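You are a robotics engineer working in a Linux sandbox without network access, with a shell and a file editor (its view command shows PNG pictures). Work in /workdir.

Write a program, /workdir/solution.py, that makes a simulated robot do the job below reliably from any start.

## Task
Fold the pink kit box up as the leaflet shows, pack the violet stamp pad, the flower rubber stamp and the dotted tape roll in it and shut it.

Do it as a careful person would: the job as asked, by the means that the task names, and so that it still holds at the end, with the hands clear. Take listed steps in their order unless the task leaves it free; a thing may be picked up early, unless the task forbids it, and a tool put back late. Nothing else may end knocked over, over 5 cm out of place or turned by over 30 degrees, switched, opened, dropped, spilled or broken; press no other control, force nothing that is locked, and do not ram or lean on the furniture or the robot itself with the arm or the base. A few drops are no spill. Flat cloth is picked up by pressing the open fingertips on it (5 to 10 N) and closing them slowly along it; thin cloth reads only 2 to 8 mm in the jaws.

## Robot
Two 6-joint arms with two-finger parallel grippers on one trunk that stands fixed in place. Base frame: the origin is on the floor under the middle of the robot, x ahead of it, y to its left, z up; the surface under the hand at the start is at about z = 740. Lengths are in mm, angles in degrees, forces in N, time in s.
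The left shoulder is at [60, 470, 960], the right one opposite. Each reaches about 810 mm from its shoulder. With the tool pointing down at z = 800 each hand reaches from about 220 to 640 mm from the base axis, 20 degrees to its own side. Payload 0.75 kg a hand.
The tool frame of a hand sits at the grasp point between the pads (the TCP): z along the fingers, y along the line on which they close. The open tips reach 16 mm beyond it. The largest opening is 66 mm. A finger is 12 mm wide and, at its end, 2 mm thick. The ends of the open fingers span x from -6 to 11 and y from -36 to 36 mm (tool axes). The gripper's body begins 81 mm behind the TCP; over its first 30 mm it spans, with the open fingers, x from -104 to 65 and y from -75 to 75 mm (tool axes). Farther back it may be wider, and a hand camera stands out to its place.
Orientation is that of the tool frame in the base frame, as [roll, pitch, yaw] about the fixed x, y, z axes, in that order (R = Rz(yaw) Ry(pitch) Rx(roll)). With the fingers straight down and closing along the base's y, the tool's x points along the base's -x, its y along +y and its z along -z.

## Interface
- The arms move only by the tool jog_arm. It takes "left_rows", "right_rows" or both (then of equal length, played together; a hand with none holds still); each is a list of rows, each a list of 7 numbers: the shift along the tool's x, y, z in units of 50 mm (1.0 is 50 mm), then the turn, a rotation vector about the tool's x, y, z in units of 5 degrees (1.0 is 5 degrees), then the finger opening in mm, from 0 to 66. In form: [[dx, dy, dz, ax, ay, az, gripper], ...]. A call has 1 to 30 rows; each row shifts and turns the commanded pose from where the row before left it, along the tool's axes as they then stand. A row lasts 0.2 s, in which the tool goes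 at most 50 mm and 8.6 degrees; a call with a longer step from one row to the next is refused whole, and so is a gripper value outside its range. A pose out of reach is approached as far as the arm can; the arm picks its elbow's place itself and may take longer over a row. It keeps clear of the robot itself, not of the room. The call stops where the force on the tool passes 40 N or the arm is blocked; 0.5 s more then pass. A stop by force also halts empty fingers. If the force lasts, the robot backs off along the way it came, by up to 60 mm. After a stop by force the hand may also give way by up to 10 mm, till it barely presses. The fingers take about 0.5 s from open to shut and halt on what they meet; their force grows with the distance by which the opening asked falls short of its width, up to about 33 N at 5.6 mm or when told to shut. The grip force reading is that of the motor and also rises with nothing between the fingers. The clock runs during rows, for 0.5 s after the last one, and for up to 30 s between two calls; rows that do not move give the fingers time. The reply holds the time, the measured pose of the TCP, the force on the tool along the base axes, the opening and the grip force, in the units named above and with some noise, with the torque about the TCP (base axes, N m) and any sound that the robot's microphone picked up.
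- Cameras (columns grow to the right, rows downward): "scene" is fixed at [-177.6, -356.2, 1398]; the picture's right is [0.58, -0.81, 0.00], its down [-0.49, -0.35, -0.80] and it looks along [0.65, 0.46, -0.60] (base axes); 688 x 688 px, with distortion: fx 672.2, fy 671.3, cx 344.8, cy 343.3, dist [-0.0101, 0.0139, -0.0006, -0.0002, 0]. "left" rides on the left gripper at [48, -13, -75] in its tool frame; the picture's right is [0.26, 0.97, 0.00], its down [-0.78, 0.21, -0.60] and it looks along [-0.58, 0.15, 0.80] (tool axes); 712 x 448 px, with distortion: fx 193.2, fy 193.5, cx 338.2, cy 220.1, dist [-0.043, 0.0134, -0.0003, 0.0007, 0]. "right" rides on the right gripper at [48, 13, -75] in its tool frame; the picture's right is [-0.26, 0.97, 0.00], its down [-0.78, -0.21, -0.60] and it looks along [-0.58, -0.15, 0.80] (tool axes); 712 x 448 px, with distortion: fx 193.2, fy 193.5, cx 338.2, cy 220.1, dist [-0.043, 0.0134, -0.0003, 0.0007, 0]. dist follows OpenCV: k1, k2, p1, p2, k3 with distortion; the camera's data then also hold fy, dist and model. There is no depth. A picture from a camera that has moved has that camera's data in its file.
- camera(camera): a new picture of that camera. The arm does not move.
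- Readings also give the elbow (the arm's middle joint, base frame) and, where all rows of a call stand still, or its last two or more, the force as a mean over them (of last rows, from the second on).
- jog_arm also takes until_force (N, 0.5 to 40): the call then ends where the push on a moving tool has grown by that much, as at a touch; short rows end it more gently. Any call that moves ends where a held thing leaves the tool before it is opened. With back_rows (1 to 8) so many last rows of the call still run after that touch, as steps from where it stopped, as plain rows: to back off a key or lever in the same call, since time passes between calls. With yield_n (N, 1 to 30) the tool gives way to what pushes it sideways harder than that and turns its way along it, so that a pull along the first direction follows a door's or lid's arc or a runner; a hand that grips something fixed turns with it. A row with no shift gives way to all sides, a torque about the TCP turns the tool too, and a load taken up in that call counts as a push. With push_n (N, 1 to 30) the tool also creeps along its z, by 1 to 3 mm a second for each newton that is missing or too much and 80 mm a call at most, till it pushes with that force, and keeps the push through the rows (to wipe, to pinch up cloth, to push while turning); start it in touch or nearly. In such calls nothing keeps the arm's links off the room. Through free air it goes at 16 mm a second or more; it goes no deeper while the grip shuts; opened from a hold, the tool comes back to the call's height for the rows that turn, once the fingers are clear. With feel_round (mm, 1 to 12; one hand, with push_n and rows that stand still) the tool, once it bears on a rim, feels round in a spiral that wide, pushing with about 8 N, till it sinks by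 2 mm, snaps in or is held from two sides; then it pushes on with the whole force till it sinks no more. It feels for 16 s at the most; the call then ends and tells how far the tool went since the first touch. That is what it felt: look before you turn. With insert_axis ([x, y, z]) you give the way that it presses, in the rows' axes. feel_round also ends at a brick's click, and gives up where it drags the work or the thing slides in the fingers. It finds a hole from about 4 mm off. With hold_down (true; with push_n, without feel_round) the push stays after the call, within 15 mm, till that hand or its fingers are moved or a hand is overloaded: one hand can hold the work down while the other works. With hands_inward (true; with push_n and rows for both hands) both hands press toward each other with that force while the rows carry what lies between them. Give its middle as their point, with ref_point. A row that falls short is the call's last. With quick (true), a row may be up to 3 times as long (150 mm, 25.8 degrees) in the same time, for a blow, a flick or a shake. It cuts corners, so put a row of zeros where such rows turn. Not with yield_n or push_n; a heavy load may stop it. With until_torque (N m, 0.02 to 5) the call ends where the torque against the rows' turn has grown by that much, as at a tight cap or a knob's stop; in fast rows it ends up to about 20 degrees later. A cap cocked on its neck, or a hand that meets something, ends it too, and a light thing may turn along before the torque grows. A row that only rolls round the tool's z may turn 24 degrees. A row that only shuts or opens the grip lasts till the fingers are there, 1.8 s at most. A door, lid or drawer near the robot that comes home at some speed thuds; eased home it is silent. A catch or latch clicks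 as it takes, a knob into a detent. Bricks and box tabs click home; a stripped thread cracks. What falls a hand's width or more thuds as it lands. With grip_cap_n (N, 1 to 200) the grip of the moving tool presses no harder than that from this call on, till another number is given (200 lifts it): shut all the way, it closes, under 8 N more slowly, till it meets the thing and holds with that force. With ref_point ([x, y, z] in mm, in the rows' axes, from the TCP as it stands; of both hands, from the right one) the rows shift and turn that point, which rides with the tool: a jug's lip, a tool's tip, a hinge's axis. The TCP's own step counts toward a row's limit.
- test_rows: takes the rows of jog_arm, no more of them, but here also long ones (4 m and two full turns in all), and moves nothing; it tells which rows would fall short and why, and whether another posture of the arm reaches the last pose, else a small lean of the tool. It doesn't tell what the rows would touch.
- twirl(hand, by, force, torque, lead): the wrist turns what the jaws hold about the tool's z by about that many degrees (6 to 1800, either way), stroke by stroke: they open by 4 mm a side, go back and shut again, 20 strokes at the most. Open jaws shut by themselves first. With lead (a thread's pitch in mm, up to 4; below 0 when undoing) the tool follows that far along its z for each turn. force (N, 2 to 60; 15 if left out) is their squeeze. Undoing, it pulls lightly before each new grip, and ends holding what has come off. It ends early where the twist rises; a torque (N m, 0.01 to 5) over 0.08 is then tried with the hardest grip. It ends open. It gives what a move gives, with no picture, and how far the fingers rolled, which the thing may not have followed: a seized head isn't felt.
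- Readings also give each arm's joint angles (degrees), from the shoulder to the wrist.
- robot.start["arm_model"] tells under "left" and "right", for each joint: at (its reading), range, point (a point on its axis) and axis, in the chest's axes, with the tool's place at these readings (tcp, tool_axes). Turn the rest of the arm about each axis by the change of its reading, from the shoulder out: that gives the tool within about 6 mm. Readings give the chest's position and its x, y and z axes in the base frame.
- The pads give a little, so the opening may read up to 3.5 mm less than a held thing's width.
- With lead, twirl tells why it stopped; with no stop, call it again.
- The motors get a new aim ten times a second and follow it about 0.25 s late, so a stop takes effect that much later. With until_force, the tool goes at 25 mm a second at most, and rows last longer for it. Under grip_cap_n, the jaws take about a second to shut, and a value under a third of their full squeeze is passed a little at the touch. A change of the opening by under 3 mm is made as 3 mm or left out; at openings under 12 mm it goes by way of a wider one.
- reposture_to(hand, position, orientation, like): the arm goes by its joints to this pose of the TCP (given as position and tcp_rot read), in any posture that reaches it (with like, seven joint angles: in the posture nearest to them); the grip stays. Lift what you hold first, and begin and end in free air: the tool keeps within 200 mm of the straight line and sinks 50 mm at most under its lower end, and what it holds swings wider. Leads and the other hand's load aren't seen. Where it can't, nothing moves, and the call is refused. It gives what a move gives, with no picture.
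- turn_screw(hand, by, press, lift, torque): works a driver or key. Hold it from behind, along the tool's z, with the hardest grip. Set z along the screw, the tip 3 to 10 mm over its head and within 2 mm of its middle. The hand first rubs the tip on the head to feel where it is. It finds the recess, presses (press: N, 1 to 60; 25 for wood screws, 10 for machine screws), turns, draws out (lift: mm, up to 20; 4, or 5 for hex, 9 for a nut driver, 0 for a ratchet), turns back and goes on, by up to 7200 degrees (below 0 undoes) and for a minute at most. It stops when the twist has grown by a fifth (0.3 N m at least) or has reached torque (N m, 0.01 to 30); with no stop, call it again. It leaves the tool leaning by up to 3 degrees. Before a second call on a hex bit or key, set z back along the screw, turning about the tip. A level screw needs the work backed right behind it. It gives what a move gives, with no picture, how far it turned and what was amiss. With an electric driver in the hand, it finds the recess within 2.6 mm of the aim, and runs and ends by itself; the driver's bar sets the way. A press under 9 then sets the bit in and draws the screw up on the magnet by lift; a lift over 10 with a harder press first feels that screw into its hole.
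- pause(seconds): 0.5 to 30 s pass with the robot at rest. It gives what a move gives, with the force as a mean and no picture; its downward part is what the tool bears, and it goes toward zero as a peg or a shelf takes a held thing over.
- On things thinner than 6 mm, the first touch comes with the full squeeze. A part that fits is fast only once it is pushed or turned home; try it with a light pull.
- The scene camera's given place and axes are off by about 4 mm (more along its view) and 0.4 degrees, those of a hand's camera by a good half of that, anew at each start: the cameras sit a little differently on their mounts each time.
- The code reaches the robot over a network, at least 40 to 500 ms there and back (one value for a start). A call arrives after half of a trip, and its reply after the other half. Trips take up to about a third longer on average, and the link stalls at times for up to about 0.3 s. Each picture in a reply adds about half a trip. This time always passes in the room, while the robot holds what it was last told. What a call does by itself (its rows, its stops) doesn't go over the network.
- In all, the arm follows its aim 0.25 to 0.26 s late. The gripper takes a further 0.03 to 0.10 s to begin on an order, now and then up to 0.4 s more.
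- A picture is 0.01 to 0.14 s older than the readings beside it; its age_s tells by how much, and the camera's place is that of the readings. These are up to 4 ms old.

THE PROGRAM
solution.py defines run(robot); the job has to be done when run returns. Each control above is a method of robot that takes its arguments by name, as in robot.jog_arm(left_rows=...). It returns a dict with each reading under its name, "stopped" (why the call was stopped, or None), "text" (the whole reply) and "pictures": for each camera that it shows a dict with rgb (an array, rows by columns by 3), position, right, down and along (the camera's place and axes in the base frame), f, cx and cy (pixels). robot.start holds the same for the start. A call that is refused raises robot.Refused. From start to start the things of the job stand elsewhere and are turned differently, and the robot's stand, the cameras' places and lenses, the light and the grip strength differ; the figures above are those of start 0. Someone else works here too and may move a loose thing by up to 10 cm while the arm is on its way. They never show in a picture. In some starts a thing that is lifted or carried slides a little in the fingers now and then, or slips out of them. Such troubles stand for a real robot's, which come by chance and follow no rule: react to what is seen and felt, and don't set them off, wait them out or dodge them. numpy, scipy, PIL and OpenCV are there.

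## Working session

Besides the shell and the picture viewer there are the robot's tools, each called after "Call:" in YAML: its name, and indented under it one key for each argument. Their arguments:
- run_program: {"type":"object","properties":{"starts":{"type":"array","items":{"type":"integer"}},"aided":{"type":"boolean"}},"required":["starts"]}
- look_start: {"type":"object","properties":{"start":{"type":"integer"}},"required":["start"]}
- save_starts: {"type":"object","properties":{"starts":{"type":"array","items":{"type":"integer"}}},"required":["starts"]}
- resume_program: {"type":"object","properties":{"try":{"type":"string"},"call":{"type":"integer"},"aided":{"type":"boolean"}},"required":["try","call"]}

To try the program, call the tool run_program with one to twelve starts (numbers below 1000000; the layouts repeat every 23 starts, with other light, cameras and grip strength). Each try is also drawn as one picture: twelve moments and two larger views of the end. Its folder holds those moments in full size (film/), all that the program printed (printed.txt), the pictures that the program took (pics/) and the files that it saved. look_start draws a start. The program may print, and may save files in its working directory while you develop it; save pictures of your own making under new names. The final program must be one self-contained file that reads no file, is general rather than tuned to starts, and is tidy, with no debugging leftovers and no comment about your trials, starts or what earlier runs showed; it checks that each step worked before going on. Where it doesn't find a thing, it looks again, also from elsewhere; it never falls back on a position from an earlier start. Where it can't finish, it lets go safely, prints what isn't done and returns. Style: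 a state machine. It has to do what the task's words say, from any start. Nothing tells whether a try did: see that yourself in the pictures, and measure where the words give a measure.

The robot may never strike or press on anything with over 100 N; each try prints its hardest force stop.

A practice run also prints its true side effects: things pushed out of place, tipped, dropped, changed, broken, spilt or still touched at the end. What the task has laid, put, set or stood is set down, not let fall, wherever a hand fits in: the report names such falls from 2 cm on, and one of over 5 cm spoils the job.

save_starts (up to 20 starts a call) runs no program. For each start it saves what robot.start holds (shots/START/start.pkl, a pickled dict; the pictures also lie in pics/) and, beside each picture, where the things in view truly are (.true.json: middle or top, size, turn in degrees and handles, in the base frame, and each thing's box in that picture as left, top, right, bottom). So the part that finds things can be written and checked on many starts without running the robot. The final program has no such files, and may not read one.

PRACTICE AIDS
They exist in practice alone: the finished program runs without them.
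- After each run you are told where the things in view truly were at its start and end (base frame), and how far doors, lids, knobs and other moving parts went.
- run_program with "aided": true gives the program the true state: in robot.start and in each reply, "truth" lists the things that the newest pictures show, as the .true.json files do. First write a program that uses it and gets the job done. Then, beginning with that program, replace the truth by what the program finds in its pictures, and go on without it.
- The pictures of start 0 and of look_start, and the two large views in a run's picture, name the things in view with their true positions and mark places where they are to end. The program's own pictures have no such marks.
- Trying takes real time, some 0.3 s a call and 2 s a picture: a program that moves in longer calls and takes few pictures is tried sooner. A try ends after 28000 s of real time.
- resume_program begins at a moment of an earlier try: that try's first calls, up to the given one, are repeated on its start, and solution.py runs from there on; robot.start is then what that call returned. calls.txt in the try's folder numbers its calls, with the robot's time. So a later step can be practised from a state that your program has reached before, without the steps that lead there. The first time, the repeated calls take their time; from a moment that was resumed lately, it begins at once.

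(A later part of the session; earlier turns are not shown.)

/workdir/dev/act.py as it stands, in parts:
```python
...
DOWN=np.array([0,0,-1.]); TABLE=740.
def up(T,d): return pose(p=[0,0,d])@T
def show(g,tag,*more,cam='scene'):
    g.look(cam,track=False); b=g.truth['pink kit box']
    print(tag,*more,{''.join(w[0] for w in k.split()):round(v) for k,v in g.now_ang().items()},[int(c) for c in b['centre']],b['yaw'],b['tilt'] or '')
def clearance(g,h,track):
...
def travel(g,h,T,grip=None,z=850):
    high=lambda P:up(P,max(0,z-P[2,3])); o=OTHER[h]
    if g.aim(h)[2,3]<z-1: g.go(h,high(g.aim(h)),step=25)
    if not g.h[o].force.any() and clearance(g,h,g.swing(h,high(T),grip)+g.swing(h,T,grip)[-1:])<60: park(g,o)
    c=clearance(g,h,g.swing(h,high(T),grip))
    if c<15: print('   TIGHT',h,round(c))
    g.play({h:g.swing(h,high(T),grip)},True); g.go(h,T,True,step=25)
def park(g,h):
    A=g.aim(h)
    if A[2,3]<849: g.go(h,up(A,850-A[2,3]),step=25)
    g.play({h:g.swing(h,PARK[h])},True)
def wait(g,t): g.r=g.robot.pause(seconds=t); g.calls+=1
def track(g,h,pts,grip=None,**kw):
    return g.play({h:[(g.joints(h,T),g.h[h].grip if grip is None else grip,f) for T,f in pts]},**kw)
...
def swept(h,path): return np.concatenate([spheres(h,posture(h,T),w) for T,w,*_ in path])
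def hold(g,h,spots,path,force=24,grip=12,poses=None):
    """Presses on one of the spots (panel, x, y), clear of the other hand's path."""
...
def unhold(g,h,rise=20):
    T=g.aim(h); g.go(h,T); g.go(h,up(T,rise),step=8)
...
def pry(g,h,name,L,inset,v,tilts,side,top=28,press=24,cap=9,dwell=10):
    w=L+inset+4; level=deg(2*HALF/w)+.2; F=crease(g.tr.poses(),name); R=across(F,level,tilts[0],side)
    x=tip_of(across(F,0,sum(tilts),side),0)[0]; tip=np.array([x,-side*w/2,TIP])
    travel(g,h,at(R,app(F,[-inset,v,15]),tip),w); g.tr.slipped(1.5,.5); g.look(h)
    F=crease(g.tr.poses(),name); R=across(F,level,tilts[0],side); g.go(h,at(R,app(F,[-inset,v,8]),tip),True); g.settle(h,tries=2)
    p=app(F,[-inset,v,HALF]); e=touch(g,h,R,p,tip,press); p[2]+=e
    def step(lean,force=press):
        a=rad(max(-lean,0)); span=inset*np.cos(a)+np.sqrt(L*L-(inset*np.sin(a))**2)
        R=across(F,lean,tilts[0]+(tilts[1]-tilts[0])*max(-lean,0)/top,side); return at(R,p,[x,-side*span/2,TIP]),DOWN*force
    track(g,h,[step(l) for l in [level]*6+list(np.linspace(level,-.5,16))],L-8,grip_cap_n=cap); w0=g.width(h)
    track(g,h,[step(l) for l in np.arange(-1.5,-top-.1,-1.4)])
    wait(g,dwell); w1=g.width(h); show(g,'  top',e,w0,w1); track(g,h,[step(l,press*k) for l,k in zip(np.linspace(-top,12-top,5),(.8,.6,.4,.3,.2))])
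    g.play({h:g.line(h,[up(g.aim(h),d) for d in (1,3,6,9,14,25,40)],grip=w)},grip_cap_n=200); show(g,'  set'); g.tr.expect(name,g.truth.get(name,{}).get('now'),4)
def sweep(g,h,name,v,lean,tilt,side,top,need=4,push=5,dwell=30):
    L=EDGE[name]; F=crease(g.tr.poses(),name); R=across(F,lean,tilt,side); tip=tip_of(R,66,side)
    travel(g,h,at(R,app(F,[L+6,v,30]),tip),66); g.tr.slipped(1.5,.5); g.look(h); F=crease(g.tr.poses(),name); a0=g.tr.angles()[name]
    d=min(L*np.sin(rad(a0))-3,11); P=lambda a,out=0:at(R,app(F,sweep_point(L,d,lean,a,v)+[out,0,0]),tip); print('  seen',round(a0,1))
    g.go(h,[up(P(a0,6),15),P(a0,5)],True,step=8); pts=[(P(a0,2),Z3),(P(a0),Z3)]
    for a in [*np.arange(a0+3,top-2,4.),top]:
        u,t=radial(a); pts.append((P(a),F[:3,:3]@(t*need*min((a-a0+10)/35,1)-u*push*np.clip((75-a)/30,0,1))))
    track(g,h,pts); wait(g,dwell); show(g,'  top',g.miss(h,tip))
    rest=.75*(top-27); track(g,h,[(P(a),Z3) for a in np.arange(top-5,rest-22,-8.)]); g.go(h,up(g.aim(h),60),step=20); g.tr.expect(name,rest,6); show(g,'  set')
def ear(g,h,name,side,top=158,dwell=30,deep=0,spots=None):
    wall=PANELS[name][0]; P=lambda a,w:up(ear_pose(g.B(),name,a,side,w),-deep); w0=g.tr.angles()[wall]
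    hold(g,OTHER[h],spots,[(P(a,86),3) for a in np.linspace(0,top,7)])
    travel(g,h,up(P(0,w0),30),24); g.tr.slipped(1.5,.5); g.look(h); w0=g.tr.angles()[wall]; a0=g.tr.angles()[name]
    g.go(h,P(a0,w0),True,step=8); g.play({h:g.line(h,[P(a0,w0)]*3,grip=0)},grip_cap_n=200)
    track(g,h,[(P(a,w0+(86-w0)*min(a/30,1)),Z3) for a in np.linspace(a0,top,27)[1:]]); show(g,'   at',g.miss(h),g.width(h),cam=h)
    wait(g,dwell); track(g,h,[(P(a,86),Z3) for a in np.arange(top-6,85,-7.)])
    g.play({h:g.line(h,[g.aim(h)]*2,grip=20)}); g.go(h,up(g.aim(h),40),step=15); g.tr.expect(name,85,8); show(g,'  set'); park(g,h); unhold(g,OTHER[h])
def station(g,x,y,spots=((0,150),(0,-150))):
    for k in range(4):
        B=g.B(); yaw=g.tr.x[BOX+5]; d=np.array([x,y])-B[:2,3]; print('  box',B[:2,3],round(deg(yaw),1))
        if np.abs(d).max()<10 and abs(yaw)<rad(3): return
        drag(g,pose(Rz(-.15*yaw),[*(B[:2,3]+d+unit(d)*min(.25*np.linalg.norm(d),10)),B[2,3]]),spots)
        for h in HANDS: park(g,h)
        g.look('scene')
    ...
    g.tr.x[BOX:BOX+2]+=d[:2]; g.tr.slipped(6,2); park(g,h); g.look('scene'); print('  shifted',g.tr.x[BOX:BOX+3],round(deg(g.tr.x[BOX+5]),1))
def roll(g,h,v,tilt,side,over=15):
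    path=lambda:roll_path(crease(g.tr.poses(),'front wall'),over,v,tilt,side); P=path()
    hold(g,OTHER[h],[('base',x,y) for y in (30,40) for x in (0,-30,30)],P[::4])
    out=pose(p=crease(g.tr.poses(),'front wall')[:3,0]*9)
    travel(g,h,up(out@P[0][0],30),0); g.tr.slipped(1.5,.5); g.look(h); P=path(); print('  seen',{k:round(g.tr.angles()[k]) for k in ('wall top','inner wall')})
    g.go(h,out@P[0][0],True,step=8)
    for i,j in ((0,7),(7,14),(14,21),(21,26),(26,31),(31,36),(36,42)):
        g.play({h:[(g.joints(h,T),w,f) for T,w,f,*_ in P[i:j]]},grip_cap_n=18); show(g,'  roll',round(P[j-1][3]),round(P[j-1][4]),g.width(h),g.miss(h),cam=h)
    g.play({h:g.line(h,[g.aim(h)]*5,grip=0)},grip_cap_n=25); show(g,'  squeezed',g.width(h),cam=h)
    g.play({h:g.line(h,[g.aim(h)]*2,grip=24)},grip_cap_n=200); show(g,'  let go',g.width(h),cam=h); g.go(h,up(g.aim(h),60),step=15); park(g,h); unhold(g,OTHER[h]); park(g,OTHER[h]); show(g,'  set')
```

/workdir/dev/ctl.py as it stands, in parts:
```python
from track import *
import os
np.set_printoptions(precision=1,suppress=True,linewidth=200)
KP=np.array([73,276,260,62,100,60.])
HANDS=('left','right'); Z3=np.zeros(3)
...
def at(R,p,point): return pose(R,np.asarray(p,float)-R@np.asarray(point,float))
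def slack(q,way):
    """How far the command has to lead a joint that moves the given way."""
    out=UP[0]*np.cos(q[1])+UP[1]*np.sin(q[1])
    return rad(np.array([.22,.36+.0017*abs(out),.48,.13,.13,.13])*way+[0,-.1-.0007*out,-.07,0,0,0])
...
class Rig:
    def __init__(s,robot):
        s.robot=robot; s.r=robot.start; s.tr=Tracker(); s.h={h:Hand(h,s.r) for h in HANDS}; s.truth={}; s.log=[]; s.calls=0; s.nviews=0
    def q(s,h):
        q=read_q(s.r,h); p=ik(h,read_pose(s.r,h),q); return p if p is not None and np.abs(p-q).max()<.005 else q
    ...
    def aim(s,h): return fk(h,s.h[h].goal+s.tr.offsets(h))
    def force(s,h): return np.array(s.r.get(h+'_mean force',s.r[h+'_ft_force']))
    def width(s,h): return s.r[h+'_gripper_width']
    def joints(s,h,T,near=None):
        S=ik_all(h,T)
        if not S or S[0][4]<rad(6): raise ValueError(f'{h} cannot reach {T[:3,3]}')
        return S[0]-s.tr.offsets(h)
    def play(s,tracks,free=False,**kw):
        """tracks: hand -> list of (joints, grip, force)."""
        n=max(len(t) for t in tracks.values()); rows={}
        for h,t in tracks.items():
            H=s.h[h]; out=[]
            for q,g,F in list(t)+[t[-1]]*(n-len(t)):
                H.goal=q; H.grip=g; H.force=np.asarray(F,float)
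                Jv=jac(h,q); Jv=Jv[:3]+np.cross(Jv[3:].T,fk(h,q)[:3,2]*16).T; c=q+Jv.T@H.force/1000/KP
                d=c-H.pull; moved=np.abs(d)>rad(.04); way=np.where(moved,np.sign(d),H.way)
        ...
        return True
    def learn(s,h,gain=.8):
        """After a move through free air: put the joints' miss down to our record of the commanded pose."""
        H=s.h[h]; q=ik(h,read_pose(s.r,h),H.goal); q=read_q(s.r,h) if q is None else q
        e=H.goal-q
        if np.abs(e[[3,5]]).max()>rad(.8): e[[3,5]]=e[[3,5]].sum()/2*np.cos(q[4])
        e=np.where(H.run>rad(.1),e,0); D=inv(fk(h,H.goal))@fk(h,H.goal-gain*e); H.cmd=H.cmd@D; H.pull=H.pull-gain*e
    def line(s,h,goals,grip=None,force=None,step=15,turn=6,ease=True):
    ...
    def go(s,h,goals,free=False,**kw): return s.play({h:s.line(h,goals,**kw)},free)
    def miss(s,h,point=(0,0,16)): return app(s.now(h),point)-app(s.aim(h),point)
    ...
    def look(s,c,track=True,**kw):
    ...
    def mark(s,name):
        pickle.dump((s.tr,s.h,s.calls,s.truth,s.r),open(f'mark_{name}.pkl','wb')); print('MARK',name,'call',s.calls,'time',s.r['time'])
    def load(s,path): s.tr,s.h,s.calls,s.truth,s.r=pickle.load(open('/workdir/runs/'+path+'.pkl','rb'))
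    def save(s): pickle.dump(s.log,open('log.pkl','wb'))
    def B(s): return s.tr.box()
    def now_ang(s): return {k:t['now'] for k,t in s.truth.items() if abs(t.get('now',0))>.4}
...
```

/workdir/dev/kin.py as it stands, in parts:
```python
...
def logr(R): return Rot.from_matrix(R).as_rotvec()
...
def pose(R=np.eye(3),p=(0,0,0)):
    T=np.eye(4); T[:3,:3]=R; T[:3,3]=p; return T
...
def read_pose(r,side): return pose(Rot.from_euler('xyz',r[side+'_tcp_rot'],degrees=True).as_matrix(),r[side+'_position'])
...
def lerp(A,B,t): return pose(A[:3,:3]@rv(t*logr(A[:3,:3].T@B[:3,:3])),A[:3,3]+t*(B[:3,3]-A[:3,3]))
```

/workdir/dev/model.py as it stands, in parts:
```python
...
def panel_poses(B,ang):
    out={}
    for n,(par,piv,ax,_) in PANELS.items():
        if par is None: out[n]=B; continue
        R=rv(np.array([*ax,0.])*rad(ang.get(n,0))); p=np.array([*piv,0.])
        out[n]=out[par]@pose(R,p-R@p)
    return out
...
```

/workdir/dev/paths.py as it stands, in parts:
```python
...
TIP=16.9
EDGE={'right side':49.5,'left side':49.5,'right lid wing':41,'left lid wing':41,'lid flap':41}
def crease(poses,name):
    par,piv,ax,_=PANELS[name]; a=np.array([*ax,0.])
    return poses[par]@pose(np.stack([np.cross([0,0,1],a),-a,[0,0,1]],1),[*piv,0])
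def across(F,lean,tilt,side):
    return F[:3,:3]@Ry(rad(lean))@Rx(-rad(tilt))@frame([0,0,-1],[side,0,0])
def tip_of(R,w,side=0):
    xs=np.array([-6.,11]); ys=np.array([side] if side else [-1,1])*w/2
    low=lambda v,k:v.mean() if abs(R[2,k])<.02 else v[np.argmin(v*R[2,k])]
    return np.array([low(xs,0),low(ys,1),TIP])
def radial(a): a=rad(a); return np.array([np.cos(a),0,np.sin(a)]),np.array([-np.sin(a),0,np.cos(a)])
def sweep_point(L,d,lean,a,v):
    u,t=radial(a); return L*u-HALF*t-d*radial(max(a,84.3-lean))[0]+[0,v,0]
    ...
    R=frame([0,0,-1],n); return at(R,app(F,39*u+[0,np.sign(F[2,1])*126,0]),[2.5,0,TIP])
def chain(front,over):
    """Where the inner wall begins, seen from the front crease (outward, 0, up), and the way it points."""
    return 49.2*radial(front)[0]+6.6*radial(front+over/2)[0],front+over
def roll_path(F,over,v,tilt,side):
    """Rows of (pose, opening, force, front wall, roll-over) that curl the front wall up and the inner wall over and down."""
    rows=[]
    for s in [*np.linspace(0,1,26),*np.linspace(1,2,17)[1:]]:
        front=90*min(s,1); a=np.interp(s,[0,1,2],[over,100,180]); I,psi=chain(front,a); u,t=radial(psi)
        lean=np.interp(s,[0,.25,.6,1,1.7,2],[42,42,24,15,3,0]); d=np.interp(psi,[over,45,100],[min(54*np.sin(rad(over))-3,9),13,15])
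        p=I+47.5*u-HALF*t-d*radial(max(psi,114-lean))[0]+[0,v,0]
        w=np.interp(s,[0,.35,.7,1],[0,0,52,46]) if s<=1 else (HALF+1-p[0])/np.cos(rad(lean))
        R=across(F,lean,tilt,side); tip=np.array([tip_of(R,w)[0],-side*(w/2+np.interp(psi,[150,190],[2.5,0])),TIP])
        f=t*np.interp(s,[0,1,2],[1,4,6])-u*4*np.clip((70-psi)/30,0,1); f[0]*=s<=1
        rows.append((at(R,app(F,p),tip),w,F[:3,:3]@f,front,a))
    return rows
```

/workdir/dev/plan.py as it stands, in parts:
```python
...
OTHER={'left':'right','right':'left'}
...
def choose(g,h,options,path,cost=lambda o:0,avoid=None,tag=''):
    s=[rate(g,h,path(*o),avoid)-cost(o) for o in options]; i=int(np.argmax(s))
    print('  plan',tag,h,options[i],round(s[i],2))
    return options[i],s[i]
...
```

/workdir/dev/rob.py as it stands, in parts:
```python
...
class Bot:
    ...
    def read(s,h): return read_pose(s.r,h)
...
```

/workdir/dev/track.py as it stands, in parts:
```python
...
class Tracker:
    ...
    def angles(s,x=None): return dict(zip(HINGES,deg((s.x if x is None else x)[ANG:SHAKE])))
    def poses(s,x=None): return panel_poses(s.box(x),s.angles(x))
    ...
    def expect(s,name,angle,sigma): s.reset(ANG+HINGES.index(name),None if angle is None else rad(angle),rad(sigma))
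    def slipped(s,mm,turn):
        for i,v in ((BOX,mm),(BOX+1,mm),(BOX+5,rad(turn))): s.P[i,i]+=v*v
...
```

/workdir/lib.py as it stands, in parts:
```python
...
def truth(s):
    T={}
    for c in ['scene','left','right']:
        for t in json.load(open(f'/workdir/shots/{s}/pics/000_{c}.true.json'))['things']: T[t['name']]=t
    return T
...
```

View /workdir/tmp/v.png

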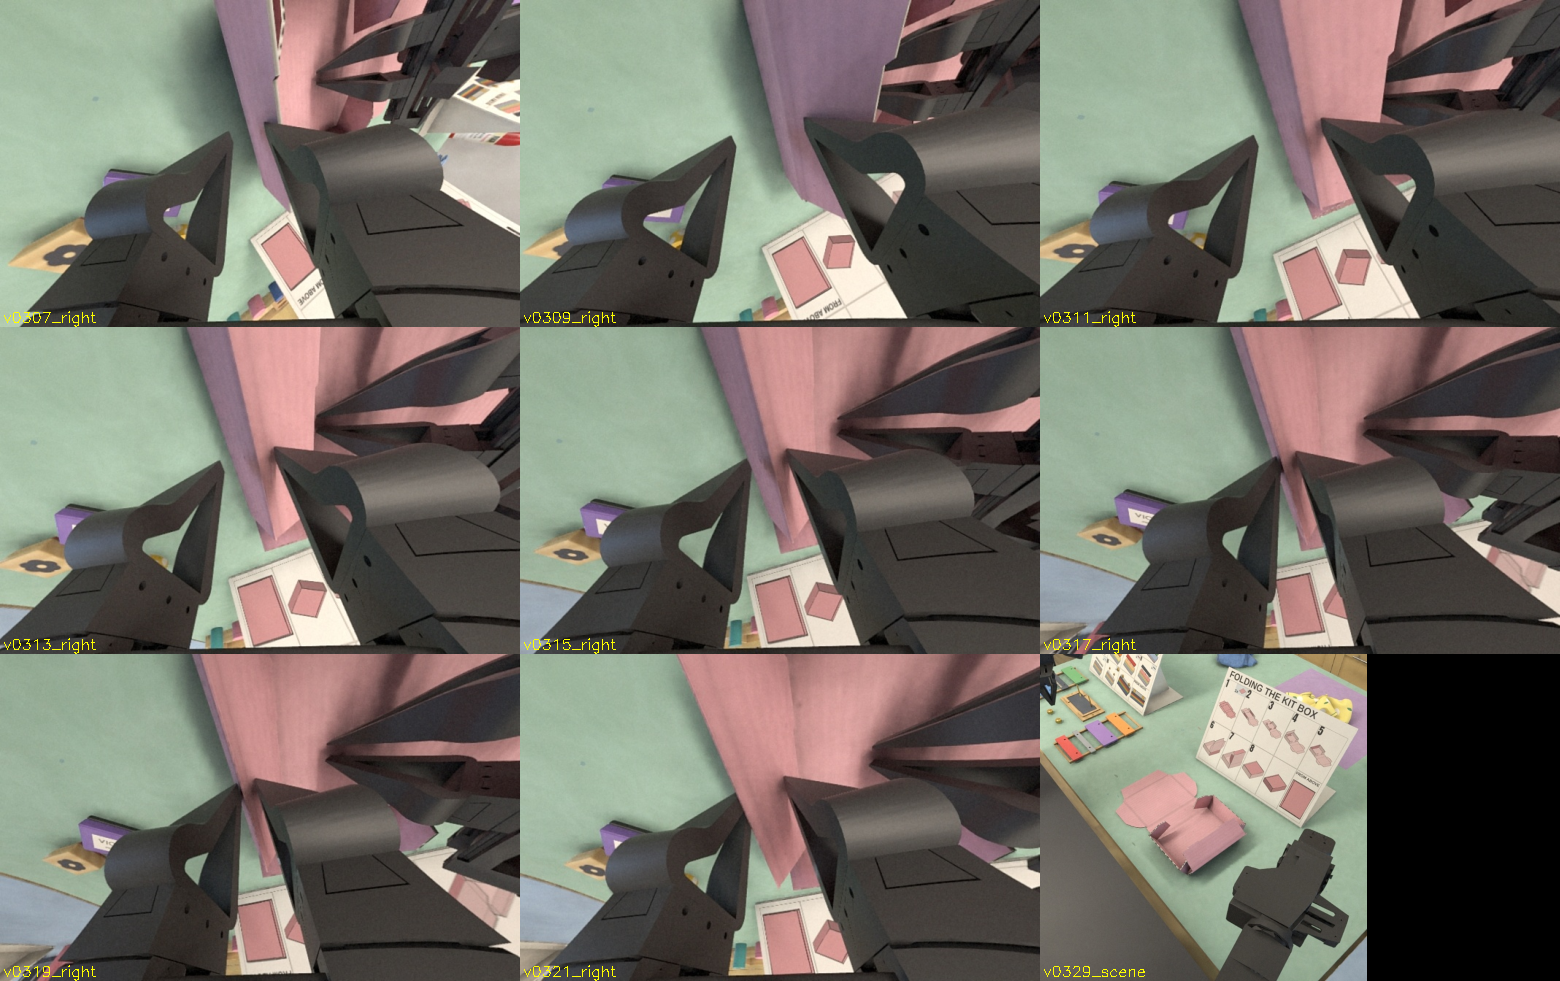

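```bash
cd /workdir && python3 - <<'E'
s=open('dev/paths.py').read()
s=s[:s.index('def chain(')]+'''def roll_path(F,over,v,tilt,side):
    """Rows of (pose, opening, force, angles) that raise the front wall and curl the inner wall over and down."""
    rows=[]
    for s in np.arange(0,3.01,1/16):
        front,top,inner=[np.interp(s,[0,.3,1,2,3],a) for a in ([0,17,90,90,90],[over,over+15,over+13,90,90],[0,9,4,12,90])]
        psi=front+top+inner; u,t=radial(psi); lean=np.interp(s,[0,.4,1,2,2.7,3],[42,42,24,15,3,0])
        d=np.interp(psi,[over,45,100],[min(54*np.sin(rad(over))-3,9),13,13])
        p=49.2*radial(front)[0]+6.6*radial(front+top)[0]+47.5*u-HALF*t-d*radial(max(psi,114-lean))[0]+[0,v,0]
        w=np.interp(s,[0,.6,1.2,2],[0,0,52,47]) if s<=2 else (HALF+1-p[0])/np.cos(rad(lean))
        R=across(F,lean,tilt,side); tip=np.array([tip_of(R,w)[0],-side*(w/2+np.interp(psi,[150,190],[2.5,0])),TIP])
        f=t*np.interp(s,[0,1,1.4,3],[1,3,5,6])-u*4*np.clip((70-psi)/30,0,1); f[0]*=s<=2
        rows.append((at(R,app(F,p),tip),w,F[:3,:3]@f,np.array([front,top,inner])))
    return rows
'''
open('dev/paths.py','w').write(s)
s=open('dev/act.py').read()
s=s[:s.index('def roll(')]+'''def clasp(g,h,path,ys=(20,30),force=18):
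    """Takes a side wall upright between the pads and presses the box on the table by it."""
    def spot(wall,y,tilt,side,out=0,z=0):
        F=crease(g.tr.poses(),wall); k=F[:3,1]@g.B()[:3,1]; R=across(F,0,tilt*k,side)
        return at(R,app(F,[out,y*k,12+z]),[2.5,0,TIP])
    opts=list(product(('left side','right side'),ys,(-40,-30,-20,20,30,40),(1,-1)))
    o,_=choose(g,h,opts,lambda *o:[(spot(*o,0,z),w,None) for z,w in ((0,3),(60,30))],lambda o:o[1]/200,swept(OTHER[h],path),'clasp')
    travel(g,h,spot(*o,5,55),34); g.tr.slipped(1.5,.5); g.look(h); g.go(h,spot(*o,5),True,step=10)
    g.play({h:g.line(h,[spot(*o,1),spot(*o),spot(*o)],grip=0)},grip_cap_n=200); g.go(h,g.aim(h),force=DOWN*force); show(g,'  clasp',g.width(h),cam=h)
def unclasp(g,h):
    g.go(h,g.aim(h)); g.play({h:g.line(h,[g.aim(h)]*2,grip=30)}); g.go(h,up(g.aim(h),55),step=15)
def roll(g,h,v,tilt,side,over=12):
    path=lambda:roll_path(crease(g.tr.poses(),'front wall'),over,v,tilt,side); P=path()
    clasp(g,OTHER[h],P[::4])
    out=pose(p=crease(g.tr.poses(),'front wall')[:3,0]*9)
    travel(g,h,up(out@P[0][0],30),0); g.tr.slipped(1.5,.5); g.look(h); P=path(); print('  seen',{k:round(g.tr.angles()[k]) for k in ('wall top','inner wall')})
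    g.go(h,out@P[0][0],True,step=8)
    for i,j in ((0,9),(9,17),(17,25),(25,33),(33,39),(39,44),(44,49)):
        g.play({h:[(g.joints(h,T),w,f) for T,w,f,*_ in P[i:j]]},grip_cap_n=18); show(g,'  roll',P[j-1][3],g.width(h),g.miss(h),cam=h)
    g.play({h:g.line(h,[g.aim(h)]*5,grip=0)},grip_cap_n=25); show(g,'  squeezed',g.width(h),cam=h)
    g.play({h:g.line(h,[g.aim(h)]*2,grip=24)},grip_cap_n=200); show(g,'  let go',g.width(h),cam=h); g.go(h,up(g.aim(h),60),step=15); park(g,h); unclasp(g,OTHER[h]); park(g,OTHER[h]); show(g,'  set')
'''
s=s.replace("round(v) for k,v in g.now_ang().items()}","round(v) for k,v in g.now_ang().items() if 'back ear' not in k}")
open('dev/act.py','w').write(s)
E
cat > solution.py <<'E'
import sys; sys.path.insert(0,'/workdir/dev')
from act import *
def run(robot):
    g=Rig(robot)
    try: work(g)
    finally: g.save()
def work(g):
    g.load('034_start4/mark_inner'); park(g,'right'); g.tr.slipped(8,1); g.look('scene')
    roll(g,'right',0,0,-1); g.mark('front')
E
```

```text
(no output)
```

Call:
resume_program:
  try: "034_start4"
  call: 290
  aided: true

```text
start 4: the program crashed; ended at 851 s after 36 calls; force stops 0; side effects: kit box left side is still touched; picture: runs/035_start4/film.png
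truly, at the start (base frame, mm): pink kit box middle [392.0, 9.0, 741.0], turned -3.0 degrees; violet stamp pad middle [444.0, -259.0, 748.0], turned 48.0 degrees; pink kit box inside top [392.0, 10.0, 743.0], turned -3.0 degrees; flower rubber stamp middle [455.0, -347.0, 749.0], turned 93.0 degrees; dotted tape roll middle [534.0, -282.0, 749.0], turned 161.0 degrees; pink kit box inner wall middle [385.0, -143.0, 741.0], turned to -0.0 degrees (shut 90.0, open 0.0); pink kit box left side middle [276.0, 14.0, 741.0], turned to 0.0 degrees (shut 90.0, open 0.0); pink kit box back wall middle [396.0, 105.0, 741.0], turned to -0.0 degrees (shut 90.0, open 0.0); pink kit box wall top middle [387.0, -115.0, 741.0], turned to -0.0 degrees (shut 90.0, open 0.0); pink kit box left back ear middle [280.0, 109.0, 741.0], turned to 0.0 degrees (shut 90.0, open 0.0); pink kit box front wall middle [388.0, -87.0, 741.0], turned to -0.0 degrees (shut 90.0, open 0.0); pink kit box left front ear middle [272.0, -84.0, 741.0], turned to -0.0 degrees (shut 90.0, open 0.0); pink kit box right side middle [508.0, 4.0, 741.0], turned to 0.0 degrees (shut 90.0, open 0.0); pink kit box right back ear middle [512.0, 99.0, 741.0], turned to 0.0 degrees (shut 90.0, open 0.0); pink kit box lid middle [400.0, 196.0, 741.0], turned to -0.0 degrees (shut 90.0, open 0.0); pink kit box left lid wing middle [295.0, 203.0, 741.0], turned to 0.0 degrees (shut 90.0, open 0.0)
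truly, at the end (base frame, mm): pink kit box middle [414.0, -58.0, 769.0], turned -1.0 degrees; pink kit box inside top [415.0, -57.0, 771.0], turned -1.0 degrees; flower rubber stamp middle [455.0, -347.0, 749.0], turned 93.0 degrees; dotted tape roll middle [534.0, -282.0, 749.0], turned 161.0 degrees; pink kit box left side middle [322.0, -56.0, 802.0], turned to 82.6 degrees (shut 90.0, open 0.0); pink kit box left back ear middle [350.0, 13.0, 797.0], turned to 87.9 degrees (shut 90.0, open 0.0); pink kit box left front ear middle [351.0, -127.0, 809.0], turned to 83.7 degrees (shut 90.0, open 0.0); pink kit box back wall middle [415.0, 38.0, 762.0], turned to 0.5 degrees (shut 90.0, open 0.0); pink kit box inner wall middle [419.0, -134.0, 835.0], turned to 33.8 degrees (shut 90.0, open 0.0); pink kit box front wall middle [416.0, -144.0, 795.0], turned to 51.6 degrees (shut 90.0, open 0.0); pink kit box wall top middle [418.0, -156.0, 819.0], turned to 56.6 degrees (shut 90.0, open 0.0); pink kit box left lid wing middle [310.0, 132.0, 765.0], turned to 1.3 degrees (shut 90.0, open 0.0); pink kit box right back ear middle [487.0, 14.0, 787.0], turned to 83.1 degrees (shut 90.0, open 0.0); pink kit box lid middle [415.0, 128.0, 756.0], turned to 0.1 degrees (shut 90.0, open 0.0); pink kit box right side middle [513.0, -58.0, 785.0], turned to 78.5 degrees (shut 90.0, open 0.0); pink kit box right lid wing middle [520.0, 130.0, 746.0], turned to 0.1 degrees (shut 90.0, open 0.0)
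truly, parts that move: pink kit box inner wall turns from 90 (shut) to 0 (open) degrees: -0 at the start, -0.3 to 63.1 on the way, 33.8 at the end; pink kit box left side turns from 90 (shut) to 0 (open) degrees: 0 at the start, 0 to 90 on the way, 82.6 at the end; pink kit box back wall turns from 90 (shut) to 0 (open) degrees: -0 at the start, -0.1 to 0.6 on the way, 0.5 at the end; pink kit box wall top turns from 90 (shut) to 0 (open) degrees: -0 at the start, -0 to 98.2 on the way, 56.6 at the end; pink kit box left back ear turns from 90 (shut) to 0 (open) degrees: 0 at the start, 0 to 87.9 on the way, 87.9 at the end; pink kit box front wall turns from 90 (shut) to 0 (open) degrees: -0 at the start, -0.1 to 90.5 on the way, 51.6 at the end; pink kit box left front ear turns from 90 (shut) to 0 (open) degrees: -0 at the start, -0 to 90.2 on the way, 83.7 at the end; pink kit box right side turns from 90 (shut) to 0 (open) degrees: 0 at the start, 0 to 91 on the way, 78.5 at the end
 96, 'rfe': 94} [404, -38, 741] 0.0 
  roll [90.  90.  41.2] 37.6 [-2.6  1.3 -1.4] {'iw': 33, 'ls': 90, 'rs': 91, 'lfe': 90, 'fw': 90, 'wt': 98, 'rfe': 92} [404, -38, 741] 0.0 
   STOPPED 315 stopped in row 5 (right hand): the held thing left the tool; the commanded pose is now the measured 
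  roll [90.  90.  65.6] 24.3 [ 0. -0.  0.] {'iw': 56, 'ls': 90, 'rs': 91, 'lfe': 90, 'fw': 90, 'wt': 98, 'rfe': 90} [404, -38, 741] 0.0 
  roll [90. 90. 90.] 21.3 [-1.9  6.8  3.3] {'iw': 61, 'ls': 90, 'rs': 91, 'lfe': 90, 'fw': 89, 'wt': 97, 'rfe': 90} [405, -39, 742] 0.0 
  squeezed 20.5 {'iw': 63, 'ls': 90, 'rs': 90, 'lfe': 90, 'fw': 89, 'wt': 96, 'rfe': 90} [405, -39, 742] 0.0 
  let go 23.6 {'iw': 60, 'ls': 90, 'rs': 90, 'lfe': 90, 'fw': 89, 'wt': 96, 'rfe': 90} [405, -40, 742] -1.0 
Traceback (most recent call last):
  File "solution.py", line 5, in run
    try: work(g)
         ~~~~^^^
  File "solution.py", line 9, in work
    roll(g,'right',0,0,-1); g.mark('front')
    ~~~~^^^^^^^^^^^^^^^^^^
  File "/workdir/dev/act.py", line 118, in roll
    g.play({h:g.line(h,[g.aim(h)]*2,grip=24)},grip_cap_n=200); show(g,'  let go',g.width(h),cam=h); g.go(h,up(g.aim(h),60),step=15); park(g,h); unclasp(g,OTHER[h]); park(g,OTHER[h]); show(g,'  set')
                                                                                                                                                ~~~~~~~^^^^^^^^^^^^
  File "/workdir/dev/act.py", line 108, in unclasp
    g.go(h,g.aim(h)); g.play({h:g.line(h,[g.aim(h)]*2,grip=30)}); g.go(h,up(g.aim(h),55),step=15)
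    ~~~~^^^^^^^^^^^^
  File "/workdir/dev/ctl.py", line 84, in go
    def go(s,h,goals,free=False,**kw): return s.play({h:s.line(h,goals,**kw)},free)
                                              ~~~~~~^^^^^^^^^^^^^^^^^^^^^^^^^^^^^^^
  File "/workdir/dev/ctl.py", line 63, in play
    if np.linalg.norm(s.miss(h))>35: raise ValueError(f'{h} lost {s.miss(h)} {s.r["text"][:200]}')
                                     ^^^^^^^^^^^^^^^^^^^^^^^^^^^^^^^^^^^^^^^^^^^^^^^^^^^^^^^^^^^^^
ValueError: left lost [  9.5 -17.5  31.7] time: 851.4
left_position: [322.1, -24.6, 795.0]
left_tcp_rot: [-178.8, -22.4, -90.1]
left_ft_force: [0.2, 0.5, -5.0]
left_wrist_torque: [0.1, 0.0, 0.05]
left_gripper_width: 1.9
left_gripper_force: 24
```

```bash
cd /workdir && grep -n "315" runs/035_start4/calls.txt | head -2 | cut -c1-300; python3 - <<'E'
import pickle,sys
sys.path.insert(0,'/workdir/dev')
L=pickle.load(open('/workdir/runs/035_start4/log.pkl','rb'))
for e in L:
    r=e['r']
    if 'cam' not in e and r['time']>820: print(r['time'],r['right_gripper_width'],r['right_gripper_force'],r['right_ft_force'],r['left_ft_force'],r['stopped'])
print([e['r']['text'] for e in L if e['r']['stopped']][0][-400:])
E
head -c 1500 runs/035_start4/printed.txt
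```

```text
315:315 834.8 s jog_arm
820.9 0.0 18.6 [-1.8, -3.7, -5.7] [-1.0, -1.1, 17.5] None
823.8 34.6 0.0 [-7.1, -7.3, 2.7] [-1.1, -1.6, 16.3] None
826.6 50.5 0.2 [-6.3, -5.7, 5.3] [0.2, -2.1, 17.8] None
829.5 47.9 0.9 [-7.3, -5.3, 5.5] [-0.5, -1.2, 17.1] None
832.1 37.6 1.1 [-5.9, -5.2, 6.2] [-0.8, -2.8, 18.3] None
834.8 24.3 3.0 [1.5, 2.0, 0.5] [1.4, -0.9, 1.4] stopped in row 5 (right hand): the held thing left the tool; the commanded pose is now the measured one
837.0 21.3 17.7 [-7.6, -6.2, 3.0] [1.7, -2.1, -0.6] None
839.3 20.5 22.8 [-7.2, -6.7, 3.8] [0.0, -0.1, 0.5] None
841.0 23.6 3.0 [-1.0, 0.8, 3.6] [-0.3, 0.2, 0.0] None
843.7 25.1 0.1 [-0.8, 0.7, -5.3] [0.6, 0.3, -0.3] None
844.9 25.1 0.1 [-0.4, -0.3, -4.6] [0.0, 0.0, 0.3] None
850.1 25.1 0.1 [5.0, 2.8, 3.1] [-0.2, 1.1, 0.2] None
851.4 25.1 0.1 [4.1, 2.1, 1.1] [0.2, 0.5, -5.0] None
.3
right_gripper_force: 3.0
right_joint angles: [45.3, 41.9, 0.0, 82.0, 6.3, 53.6, 43.3]
right_elbow: [231.9, -295.9, 1143.0]
right joints allow a turn about the tool's z of: [130.0, -210.0]
chest position: [-0.1, 0.1, 960.1]
chest axes: [[1.0, 0.0, 0.0001], [0.0, 1.0, 0.0], [-0.0001, 0.0, 1.0]]
stopped in row 5 (right hand): the held thing left the tool; the commanded pose is now the measured one
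  plan clasp left ('left side', 20, 20, 1) 0.96
  clasp 1.9 {'ls': 90, 'rs': 78, 'lfe': 83, 'wt': 11, 'rfe': 84} [404, -40, 741] -1.0 
  seen {'wall top': 7, 'inner wall': 7}
  roll [37.9 26.4  7.6] 0.0 [-0.8 -1.8 -0. ] {'iw': 10, 'ls': 89, 'rs': 78, 'lfe': 84, 'fw': 31, 'wt': 31, 'rfe': 84} [404, -38, 741] 0.0 
  roll [90. 25.  4.] 34.6 [-3.3  1.5 -0.4] {'iw': 7, 'ls': 90, 'rs': 78, 'lfe': 90, 'fw': 90, 'wt': 25, 'rfe': 93} [404, -38, 741] 0.0 
  roll [90.  57.5  8. ] 50.5 [-3.4  2.6 -1.1] {'iw': 16, 'ls': 90, 'rs': 81, 'lfe': 90, 'fw': 90, 'wt': 53, 'rfe': 101} [404, -38, 741] 0.0 
  roll [90. 90. 12.] 47.9 [-3.7 -2.  -5.6] {'iw': 16, 'ls': 90, 'rs': 91, 'lfe': 90, 'fw': 90, 'wt': 96, 'rfe': 94} [404, -38, 741] 0.0 
  roll [90.  90.  41.2] 37.6 [-2.6  1.3 -1.4] {'iw': 33, 'ls': 90, 'rs': 91, 'lfe': 90, 'fw': 90, 'wt': 98, 'rfe': 92} [404, -38, 741] 0.0 
   STOPPED 315 stopped in row 5 (right hand): the held thing left the tool; the commanded pose is now the measured 
  roll [90.  90.  65.6] 24.3 [ 0. -0.  0.] {'iw': 56, 'ls': 90, 'rs': 91, 'lfe': 90, 'fw': 90, 'wt': 98, 'rfe': 90} [404, -38, 741] 0.0 
  roll [90. 90. 90.] 21.3 [-1.9  6.8  3.3] {'iw': 61, 'ls': 90, 'rs': 91, 'lfe': 90, 'fw': 89, 'wt': 97, 'rfe': 90} [405, -39, 742] 0.0 
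  squeezed 20.5 {'iw': 63, 'ls': 90, 'rs': 90, 'lfe': 90, 'fw': 89, 'wt': 96, 'rfe': 90} [405, -39, 742] 0.0 
  let go 23.6 {'iw': 60, 'ls': 90, 'rs': 90, 'lfe': 90, 'fw': 89, 'wt': 96, 'rfe': 90} [405, -40, 742] -1.0 
Traceback (most recent 
```

```bash
cd /workdir && python3 - <<'E'
s=open('dev/ctl.py').read()
a=s.index('    def play('); b=s.index('    def learn(')
new='''    def command(s,h,q,F):
        """The pose to ask for so that the arm, for all its softness and friction, gets to q and pushes with F."""
        H=s.h[h]; Jv=jac(h,q); Jv=Jv[:3]+np.cross(Jv[3:].T,fk(h,q)[:3,2]*16).T; c=q+Jv.T@F/1000/KP
        d=c-H.pull; moved=np.abs(d)>rad(.04); way=np.where(moved,np.sign(d),H.way)
        H.run=np.where(way==H.way,H.run,0)+np.abs(d)*moved; H.way=way; H.pull=np.where(moved,c,H.pull)
        return fk(h,c+slack(q,way))
    def play(s,tracks,free=False,tries=4,**kw):
        """tracks: hand -> list of (joints, grip, force)."""
        n=max(len(t) for t in tracks.values()); tracks={h:list(t)+[t[-1]]*(n-len(t)) for h,t in tracks.items()}
        seq=[]; prev={h:s.h[h].cmd for h in tracks}
        for i in range(n):
            new={h:s.command(h,t[i][0],np.asarray(t[i][2],float)) for h,t in tracks.items()}; steps=[inv(prev[h])@new[h] for h in tracks]
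            k=1+int(max(max(np.linalg.norm(D[:3,3])/49,deg(np.linalg.norm(logr(D[:3,:3])))/8.4) for D in steps))
            seq+=[(i,{h:lerp(prev[h],new[h],(j+1)/k) for h in tracks}) for j in range(k)]; prev=new
        for first in range(0,len(seq),30):
            part=seq[first:first+30]; args={h+'_rows':[] for h in tracks}
            for (i,step),h in product(part,tracks):
                H=s.h[h]; D=inv(H.cmd)@step[h]; H.cmd=step[h]; H.goal,H.grip,F=tracks[h][i]; H.force=np.asarray(F,float)
                args[h+'_rows'].append([*map(float,D[:3,3]/50),*map(float,deg(logr(D[:3,:3]))/5),float(H.grip)])
            s.r=s.robot.jog_arm(**args,**kw); s.calls+=1; why=s.r['stopped']
            s.log.append(dict(r={k:v for k,v in s.r.items() if k not in('pictures','truth')},h={h:dict(s.h[h].__dict__) for h in HANDS}))
            for line in s.r['text'].splitlines():
                if re.search('sound|hear|click|thud',line): print('   SOUND',s.calls,line[:100])
            if not why: continue
            print('   STOPPED',s.calls,why[:70]); rest={h:[(H.goal,H.grip,H.force)] for h,H in s.h.items() if H.force.any()}
            for h,H in s.h.items(): H.cmd=read_pose(s.r,h); H.goal=s.q(h); H.pull=H.goal.copy(); H.way[:]=0; H.run[:]=0; H.force=Z3
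            if 'left the tool' not in why or not tries: return False
            row=re.search(r'row (\\d+)',why); i=part[min(int(row.group(1)),len(part))-1][0] if row else part[-1][0]
            return s.play({**rest,**{h:t[i:] for h,t in tracks.items()}},free,tries-1,**kw)
        for h in tracks:
            if np.linalg.norm(s.miss(h))>35: raise ValueError(f'{h} lost {s.miss(h)} {s.r["text"][:200]}')
            if free and not s.h[h].force.any(): s.learn(h)
        return True
'''
s=s[:a]+new+s[b:]; s=s.replace('import os','import os,re\nfrom itertools import product')
open('dev/ctl.py','w').write(s)
s=open('dev/act.py').read()
a=s.index("    for i,j in ((0,9)"); 
s=s[:a]+'''    g.play({h:[(g.joints(h,T),w,f) for T,w,f,*_ in P[:39]]},grip_cap_n=18); return P
'''
open('dev/act.py','w').write(s)
E
cat > solution.py <<'E'
import sys; sys.path.insert(0,'/workdir/dev')
from act import *
def run(robot):
    g=Rig(robot)
    try: work(g)
    finally: g.save()
def work(g):
    g.load('034_start4/mark_inner'); park(g,'right'); g.tr.slipped(8,1); g.look('scene'); h='right'
    P=roll(g,h,0,0,-1); g.mark('rolled'); F=crease(g.tr.poses(),'front wall')
    def pinch(w,z,lean=0): return at(across(F,lean,0,-1),app(F,[HALF,0,z]),[2.5,-w/2,TIP])
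    def st(tag): show(g,tag,g.width(h),g.r[h+'_gripper_force'],g.miss(h),cam=h)
    g.play({h:[(g.joints(h,pinch(w,z)),w,Z3) for w,z in ((37,20),(35,16),(32,12),(28,8),(25,7),(25,7))]}); st('low')
    g.play({h:[(g.joints(h,pinch(20,7)),0,Z3)]*6},grip_cap_n=200); st('full')
    g.play({h:[(g.joints(h,pinch(16,z)),0,Z3) for z in (8,9,10,11,12,13)]}); st('lift')
    g.play({h:[(g.joints(h,pinch(12,13,l)),0,Z3) for l in (2,4,6,8,10)]}); st('lean')
    g.play({h:[(g.joints(h,pinch(10,9,l)),0,Z3) for l in (8,6,4,2,0)]}); st('back')
    g.play({h:[(g.joints(h,pinch(10,9)),30,Z3)]*3}); st('open')
E
```

```text
(no output)
```

Call:
resume_program:
  try: "034_start4"
  call: 290
  aided: true

```text
start 4: the program ran to its end; ended at 843 s after 29 calls; force stops 0; side effects: kit box left side is still touched; picture: runs/036_start4/film.png
truly, at the start (base frame, mm): pink kit box middle [392.0, 9.0, 741.0], turned -3.0 degrees; violet stamp pad middle [444.0, -259.0, 748.0], turned 48.0 degrees; pink kit box inside top [392.0, 10.0, 743.0], turned -3.0 degrees; flower rubber stamp middle [455.0, -347.0, 749.0], turned 93.0 degrees; dotted tape roll middle [534.0, -282.0, 749.0], turned 161.0 degrees; pink kit box inner wall middle [385.0, -143.0, 741.0], turned to -0.0 degrees (shut 90.0, open 0.0); pink kit box left side middle [276.0, 14.0, 741.0], turned to 0.0 degrees (shut 90.0, open 0.0); pink kit box back wall middle [396.0, 105.0, 741.0], turned to -0.0 degrees (shut 90.0, open 0.0); pink kit box wall top middle [387.0, -115.0, 741.0], turned to -0.0 degrees (shut 90.0, open 0.0); pink kit box left back ear middle [280.0, 109.0, 741.0], turned to 0.0 degrees (shut 90.0, open 0.0); pink kit box front wall middle [388.0, -87.0, 741.0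], turned to -0.0 degrees (shut 90.0, open 0.0); pink kit box left front ear middle [272.0, -84.0, 741.0], turned to -0.0 degrees (shut 90.0, open 0.0); pink kit box right side middle [508.0, 4.0, 741.0], turned to 0.0 degrees (shut 90.0, open 0.0); pink kit box right back ear middle [512.0, 99.0, 741.0], turned to 0.0 degrees (shut 90.0, open 0.0); pink kit box lid middle [400.0, 196.0, 741.0], turned to -0.0 degrees (shut 90.0, open 0.0); pink kit box left lid wing middle [295.0, 203.0, 741.0], turned to 0.0 degrees (shut 90.0, open 0.0)
truly, at the end (base frame, mm): pink kit box middle [405.0, -39.0, 741.0], turned -1.0 degrees; violet stamp pad middle [443.0, -268.0, 748.0], turned 47.0 degrees; pink kit box inside top [405.0, -37.0, 743.0], turned -1.0 degrees; flower rubber stamp middle [455.0, -347.0, 749.0], turned 93.0 degrees; dotted tape roll middle [534.0, -282.0, 749.0], turned 161.0 degrees; pink kit box inner wall middle [405.0, -104.0, 768.0], turned to 99.3 degrees (shut 90.0, open 0.0); pink kit box front wall middle [404.0, -111.0, 766.0], turned to 89.5 degrees (shut 90.0, open 0.0); pink kit box wall top middle [404.0, -108.0, 791.0], turned to 79.7 degrees (shut 90.0, open 0.0); pink kit box left side middle [314.0, -38.0, 766.0], turned to 89.8 degrees (shut 90.0, open 0.0); pink kit box left back ear middle [342.0, 31.0, 766.0], turned to 87.9 degrees (shut 90.0, open 0.0); pink kit box left front ear middle [342.0, -107.0, 766.0], turned to 89.6 degrees (shut 90.0, open 0.0); pink kit box right side middle [497.0, -40.0, 766.0], turned to 88.8 degrees (shut 90.0, open 0.0); pink kit box back wall middle [406.0, 57.0, 742.0], turned to 0.0 degrees (shut 90.0, open 0.0); pink kit box right back ear middle [470.0, 32.0, 767.0], turned to 83.1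 degrees (shut 90.0, open 0.0); pink kit box left lid wing middle [301.0, 152.0, 742.0], turned to 0.2 degrees (shut 90.0, open 0.0); pink kit box lid middle [407.0, 148.0, 742.0], turned to -0.0 degrees (shut 90.0, open 0.0)
truly, parts that move: pink kit box inner wall turns from 90 (shut) to 0 (open) degrees: -0 at the start, -0.3 to 107.7 on the way, 99.3 at the end; pink kit box left side turns from 90 (shut) to 0 (open) degrees: 0 at the start, 0 to 90 on the way, 89.8 at the end; pink kit box back wall turns from 90 (shut) to 0 (open) degrees: -0 at the start, -0 to 0.3 on the way, 0 at the end; pink kit box wall top turns from 90 (shut) to 0 (open) degrees: -0 at the start, -0 to 98 on the way, 79.7 at the end; pink kit box left back ear turns from 90 (shut) to 0 (open) degrees: 0 at the start, 0 to 87.9 on the way, 87.9 at the end; pink kit box front wall turns from 90 (shut) to 0 (open) degrees: -0 at the start, -0.1 to 90.5 on the way, 89.5 at the end; pink kit box left front ear turns from 90 (shut) to 0 (open) degrees: -0 at the start, -0 to 90 on the way, 89.6 at the end; pink kit box right side turns from 90 (shut) to 0 (open) degrees: 0 at the start, 0 to 91.5 on the way, 88.8 at the end
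  plan clasp left ('left side', 20, 20, 1) 0.96
  clasp 1.9 {'ls': 90, 'rs': 78, 'lfe': 83, 'wt': 11, 'rfe': 84} [406, -41, 741] -1.0 
  seen {'wall top': 7, 'inner wall': 7}
MARK rolled call 306 time 827.6
   STOPPED 307 stopped in row 6 (right hand): the held thing left the tool; the comma
low 22.8 18.3 [0.4 0.9 3.3] {'iw': 70, 'ls': 90, 'rs': 90, 'lfe': 90, 'fw': 89, 'wt': 91, 'rfe': 90} [407, -38, 741] 0.0 
full 17.5 17.5 [0.3 1.  3.5] {'iw': 91, 'ls': 90, 'rs': 89, 'lfe': 90, 'fw': 89, 'wt': 78, 'rfe': 90} [407, -38, 741] 0.0 
lift 8.4 21.5 [-1.3 -2.3 -2. ] {'iw': 108, 'ls': 90, 'rs': 88, 'lfe': 90, 'fw': 90, 'wt': 73, 'rfe': 90} [405, -39, 742] 0.0 
lean 10.6 23.6 [-2.3  1.4 -1.3] {'iw': 108, 'ls': 90, 'rs': 88, 'lfe': 90, 'fw': 90, 'wt': 71, 'rfe': 90} [405, -39, 743] 0.0 1
   SOUND 316 heard: click, click
back 8.4 21.7 [-2.   0.6  1.4] {'iw': 100, 'ls': 90, 'rs': 89, 'lfe': 90, 'fw': 90, 'wt': 80, 'rfe': 90} [405, -39, 741] -1.0 
open 30.4 0.0 [-1.1  1.7  1.2] {'iw': 99, 'ls': 90, 'rs': 89, 'lfe': 90, 'fw': 90, 'wt': 80, 'rfe': 90} [405, -39, 741] -1.0
```

```bash
cd /workdir && python3 - <<'E'
s=open('dev/ctl.py').read()
s=s.replace("""            for line in s.r['text'].splitlines():
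                if re.search('sound|hear|click|thud',line): print('   SOUND',s.calls,line[:100])
""","""            for line in s.r['text'].splitlines():
                if line.startswith('heard'): print('   SOUND',s.calls,line[:100]); s.clicks+=line.count('click')
""").replace("s.calls=0; s.nviews=0","s.calls=0; s.nviews=0; s.clicks=0")
open('dev/ctl.py','w').write(s)
s=open('dev/act.py').read()
s+='''def lock(g,h,side=-1):
    F=crease(g.tr.poses(),'front wall'); before=g.clicks
    def pinch(w,z,grip,force=0): return g.joints(h,at(across(F,0,0,side),app(F,[HALF,0,z]),[2.5,side*w/2,TIP])),grip,DOWN*force
    g.play({h:[pinch(w,z,w) for w,z in ((37,20),(35,16),(32,12),(28,8),(25,7))]})
    for k in range(3):
        w=g.width(h); g.play({h:[pinch(w+(10-w)*t,7+6*t,0) for t in (0,0,0,.1,.2,.3,.4,.5,.6,.7,.8,.9,1,1,1)]},grip_cap_n=200); show(g,'  lift',g.width(h),cam=h)
        g.play({h:[pinch(10,z,0,f) for z,f in ((12,0),(11,0),(10,2),(9,4),(9,6),(9,8),(9,8))]}); show(g,'  down',g.width(h),cam=h)
        if g.clicks>before: break
    g.play({h:[pinch(10,9,0),pinch(10,9,26),pinch(10,9,26)]}); g.go(h,up(g.aim(h),55),step=15)
    for n,a in (('front wall',90),('wall top',82),('inner wall',97),('left side',90),('right side',89),('left front ear',90),('right front ear',90)): g.tr.expect(n,a,1)
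'''
a=s.index('def sweep('); b=s.index('def ear(')
s=s[:a]+'''def sweep(g,h,name,v,lean,tilt,side,top,spots,need=4,push=5,dwell=30):
    L=EDGE[name]; a0=g.tr.angles()[name]; F=crease(g.tr.poses(),name); R=across(F,lean,tilt,side); tip=tip_of(R,66,side)
    def P(a,out=0):
        d=np.interp(a,[a0,50,90],[np.clip(L*np.sin(rad(a0))-3,1,11),11,14]); return at(R,app(F,sweep_point(L,d,lean,a,v)+[out,0,0]),tip)
    hold(g,OTHER[h],spots,[(P(a),66) for a in np.linspace(a0,top,5)],poses=panel_poses(g.B(),{**g.tr.angles(),name:top}))
    travel(g,h,at(R,app(F,[L+6,v,30]),tip),66); g.tr.slipped(1.5,.5); g.look(h); F=crease(g.tr.poses(),name); a0=g.tr.angles()[name]; R=across(F,lean,tilt,side)
    g.go(h,[up(P(a0,6),15),P(a0,5)],True,step=8); pts=[(P(a0,2),Z3),(P(a0),Z3)]
    for a in [*np.arange(a0+3,top-2,4.),top]:
        u,t=radial(a); pts.append((P(a),F[:3,:3]@(t*need*min((a-a0+10)/35,1)-u*push*np.clip((75-a)/30,0,1))))
    track(g,h,pts); wait(g,dwell); g.look(h,track=False); at_top=g.truth.get(name,{}).get('now')
    rest=.6*top-3; track(g,h,[(P(a),Z3) for a in np.arange(top-5,rest-22,-8.)]); g.go(h,up(g.aim(h),60),step=20); g.tr.expect(name,rest,6)
    g.look(h,track=False); print('  swept',name,round(a0),at_top,g.truth[name]['now']); park(g,h); unhold(g,OTHER[h])
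'''+s[b:]
s=s.replace("wait(g,dwell); w1=g.width(h); show(g,'  top',e,w0,w1);","wait(g,dwell); w1=g.width(h);").replace("grip_cap_n=200); show(g,'  set'); g.tr.expect(name,g.truth.get(name,{}).get('now'),4)","grip_cap_n=200); g.look(h,track=False)\n    a=g.truth.get(name,{}).get('now'); print('  pried',name,e,w0,w1,a); g.tr.expect(name,a,4)")
open('dev/act.py','w').write(s)
E
cat > solution.py <<'E'
import sys; sys.path.insert(0,'/workdir/dev')
from act import *
def run(robot):
    g=Rig(robot)
    try: work(g)
    finally: g.save()
def work(g):
    g.load('036_start4/mark_rolled'); h='right'
    lock(g,h); park(g,h); unclasp(g,'left'); park(g,'left'); g.tr.slipped(3,1); g.look('scene'); g.mark('front')
    station(g,400,-70,((0,-25),(0,190))); g.mark('C')
    pry(g,'left','left lid wing',41,18,-215,(0,0),1); pry(g,'left','right lid wing',41,18,215,(10,0),1); pry(g,'left','lid flap',41,18,0,(0,0),1); g.mark('pried')
    S=lambda *xs:[('lid',x,y) for x in xs for y in (140,165)]
    sweep(g,'left','left lid wing',-215,10,0,-1,155,S(0,30)); sweep(g,'left','right lid wing',215,10,20,1,155,S(-40,0)); sweep(g,'left','lid flap',-40,20,0,1,170,S(-40,0,30)); park(g,'right'); g.look('scene'); g.mark('wings')
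E
```

```text
(no output)
```

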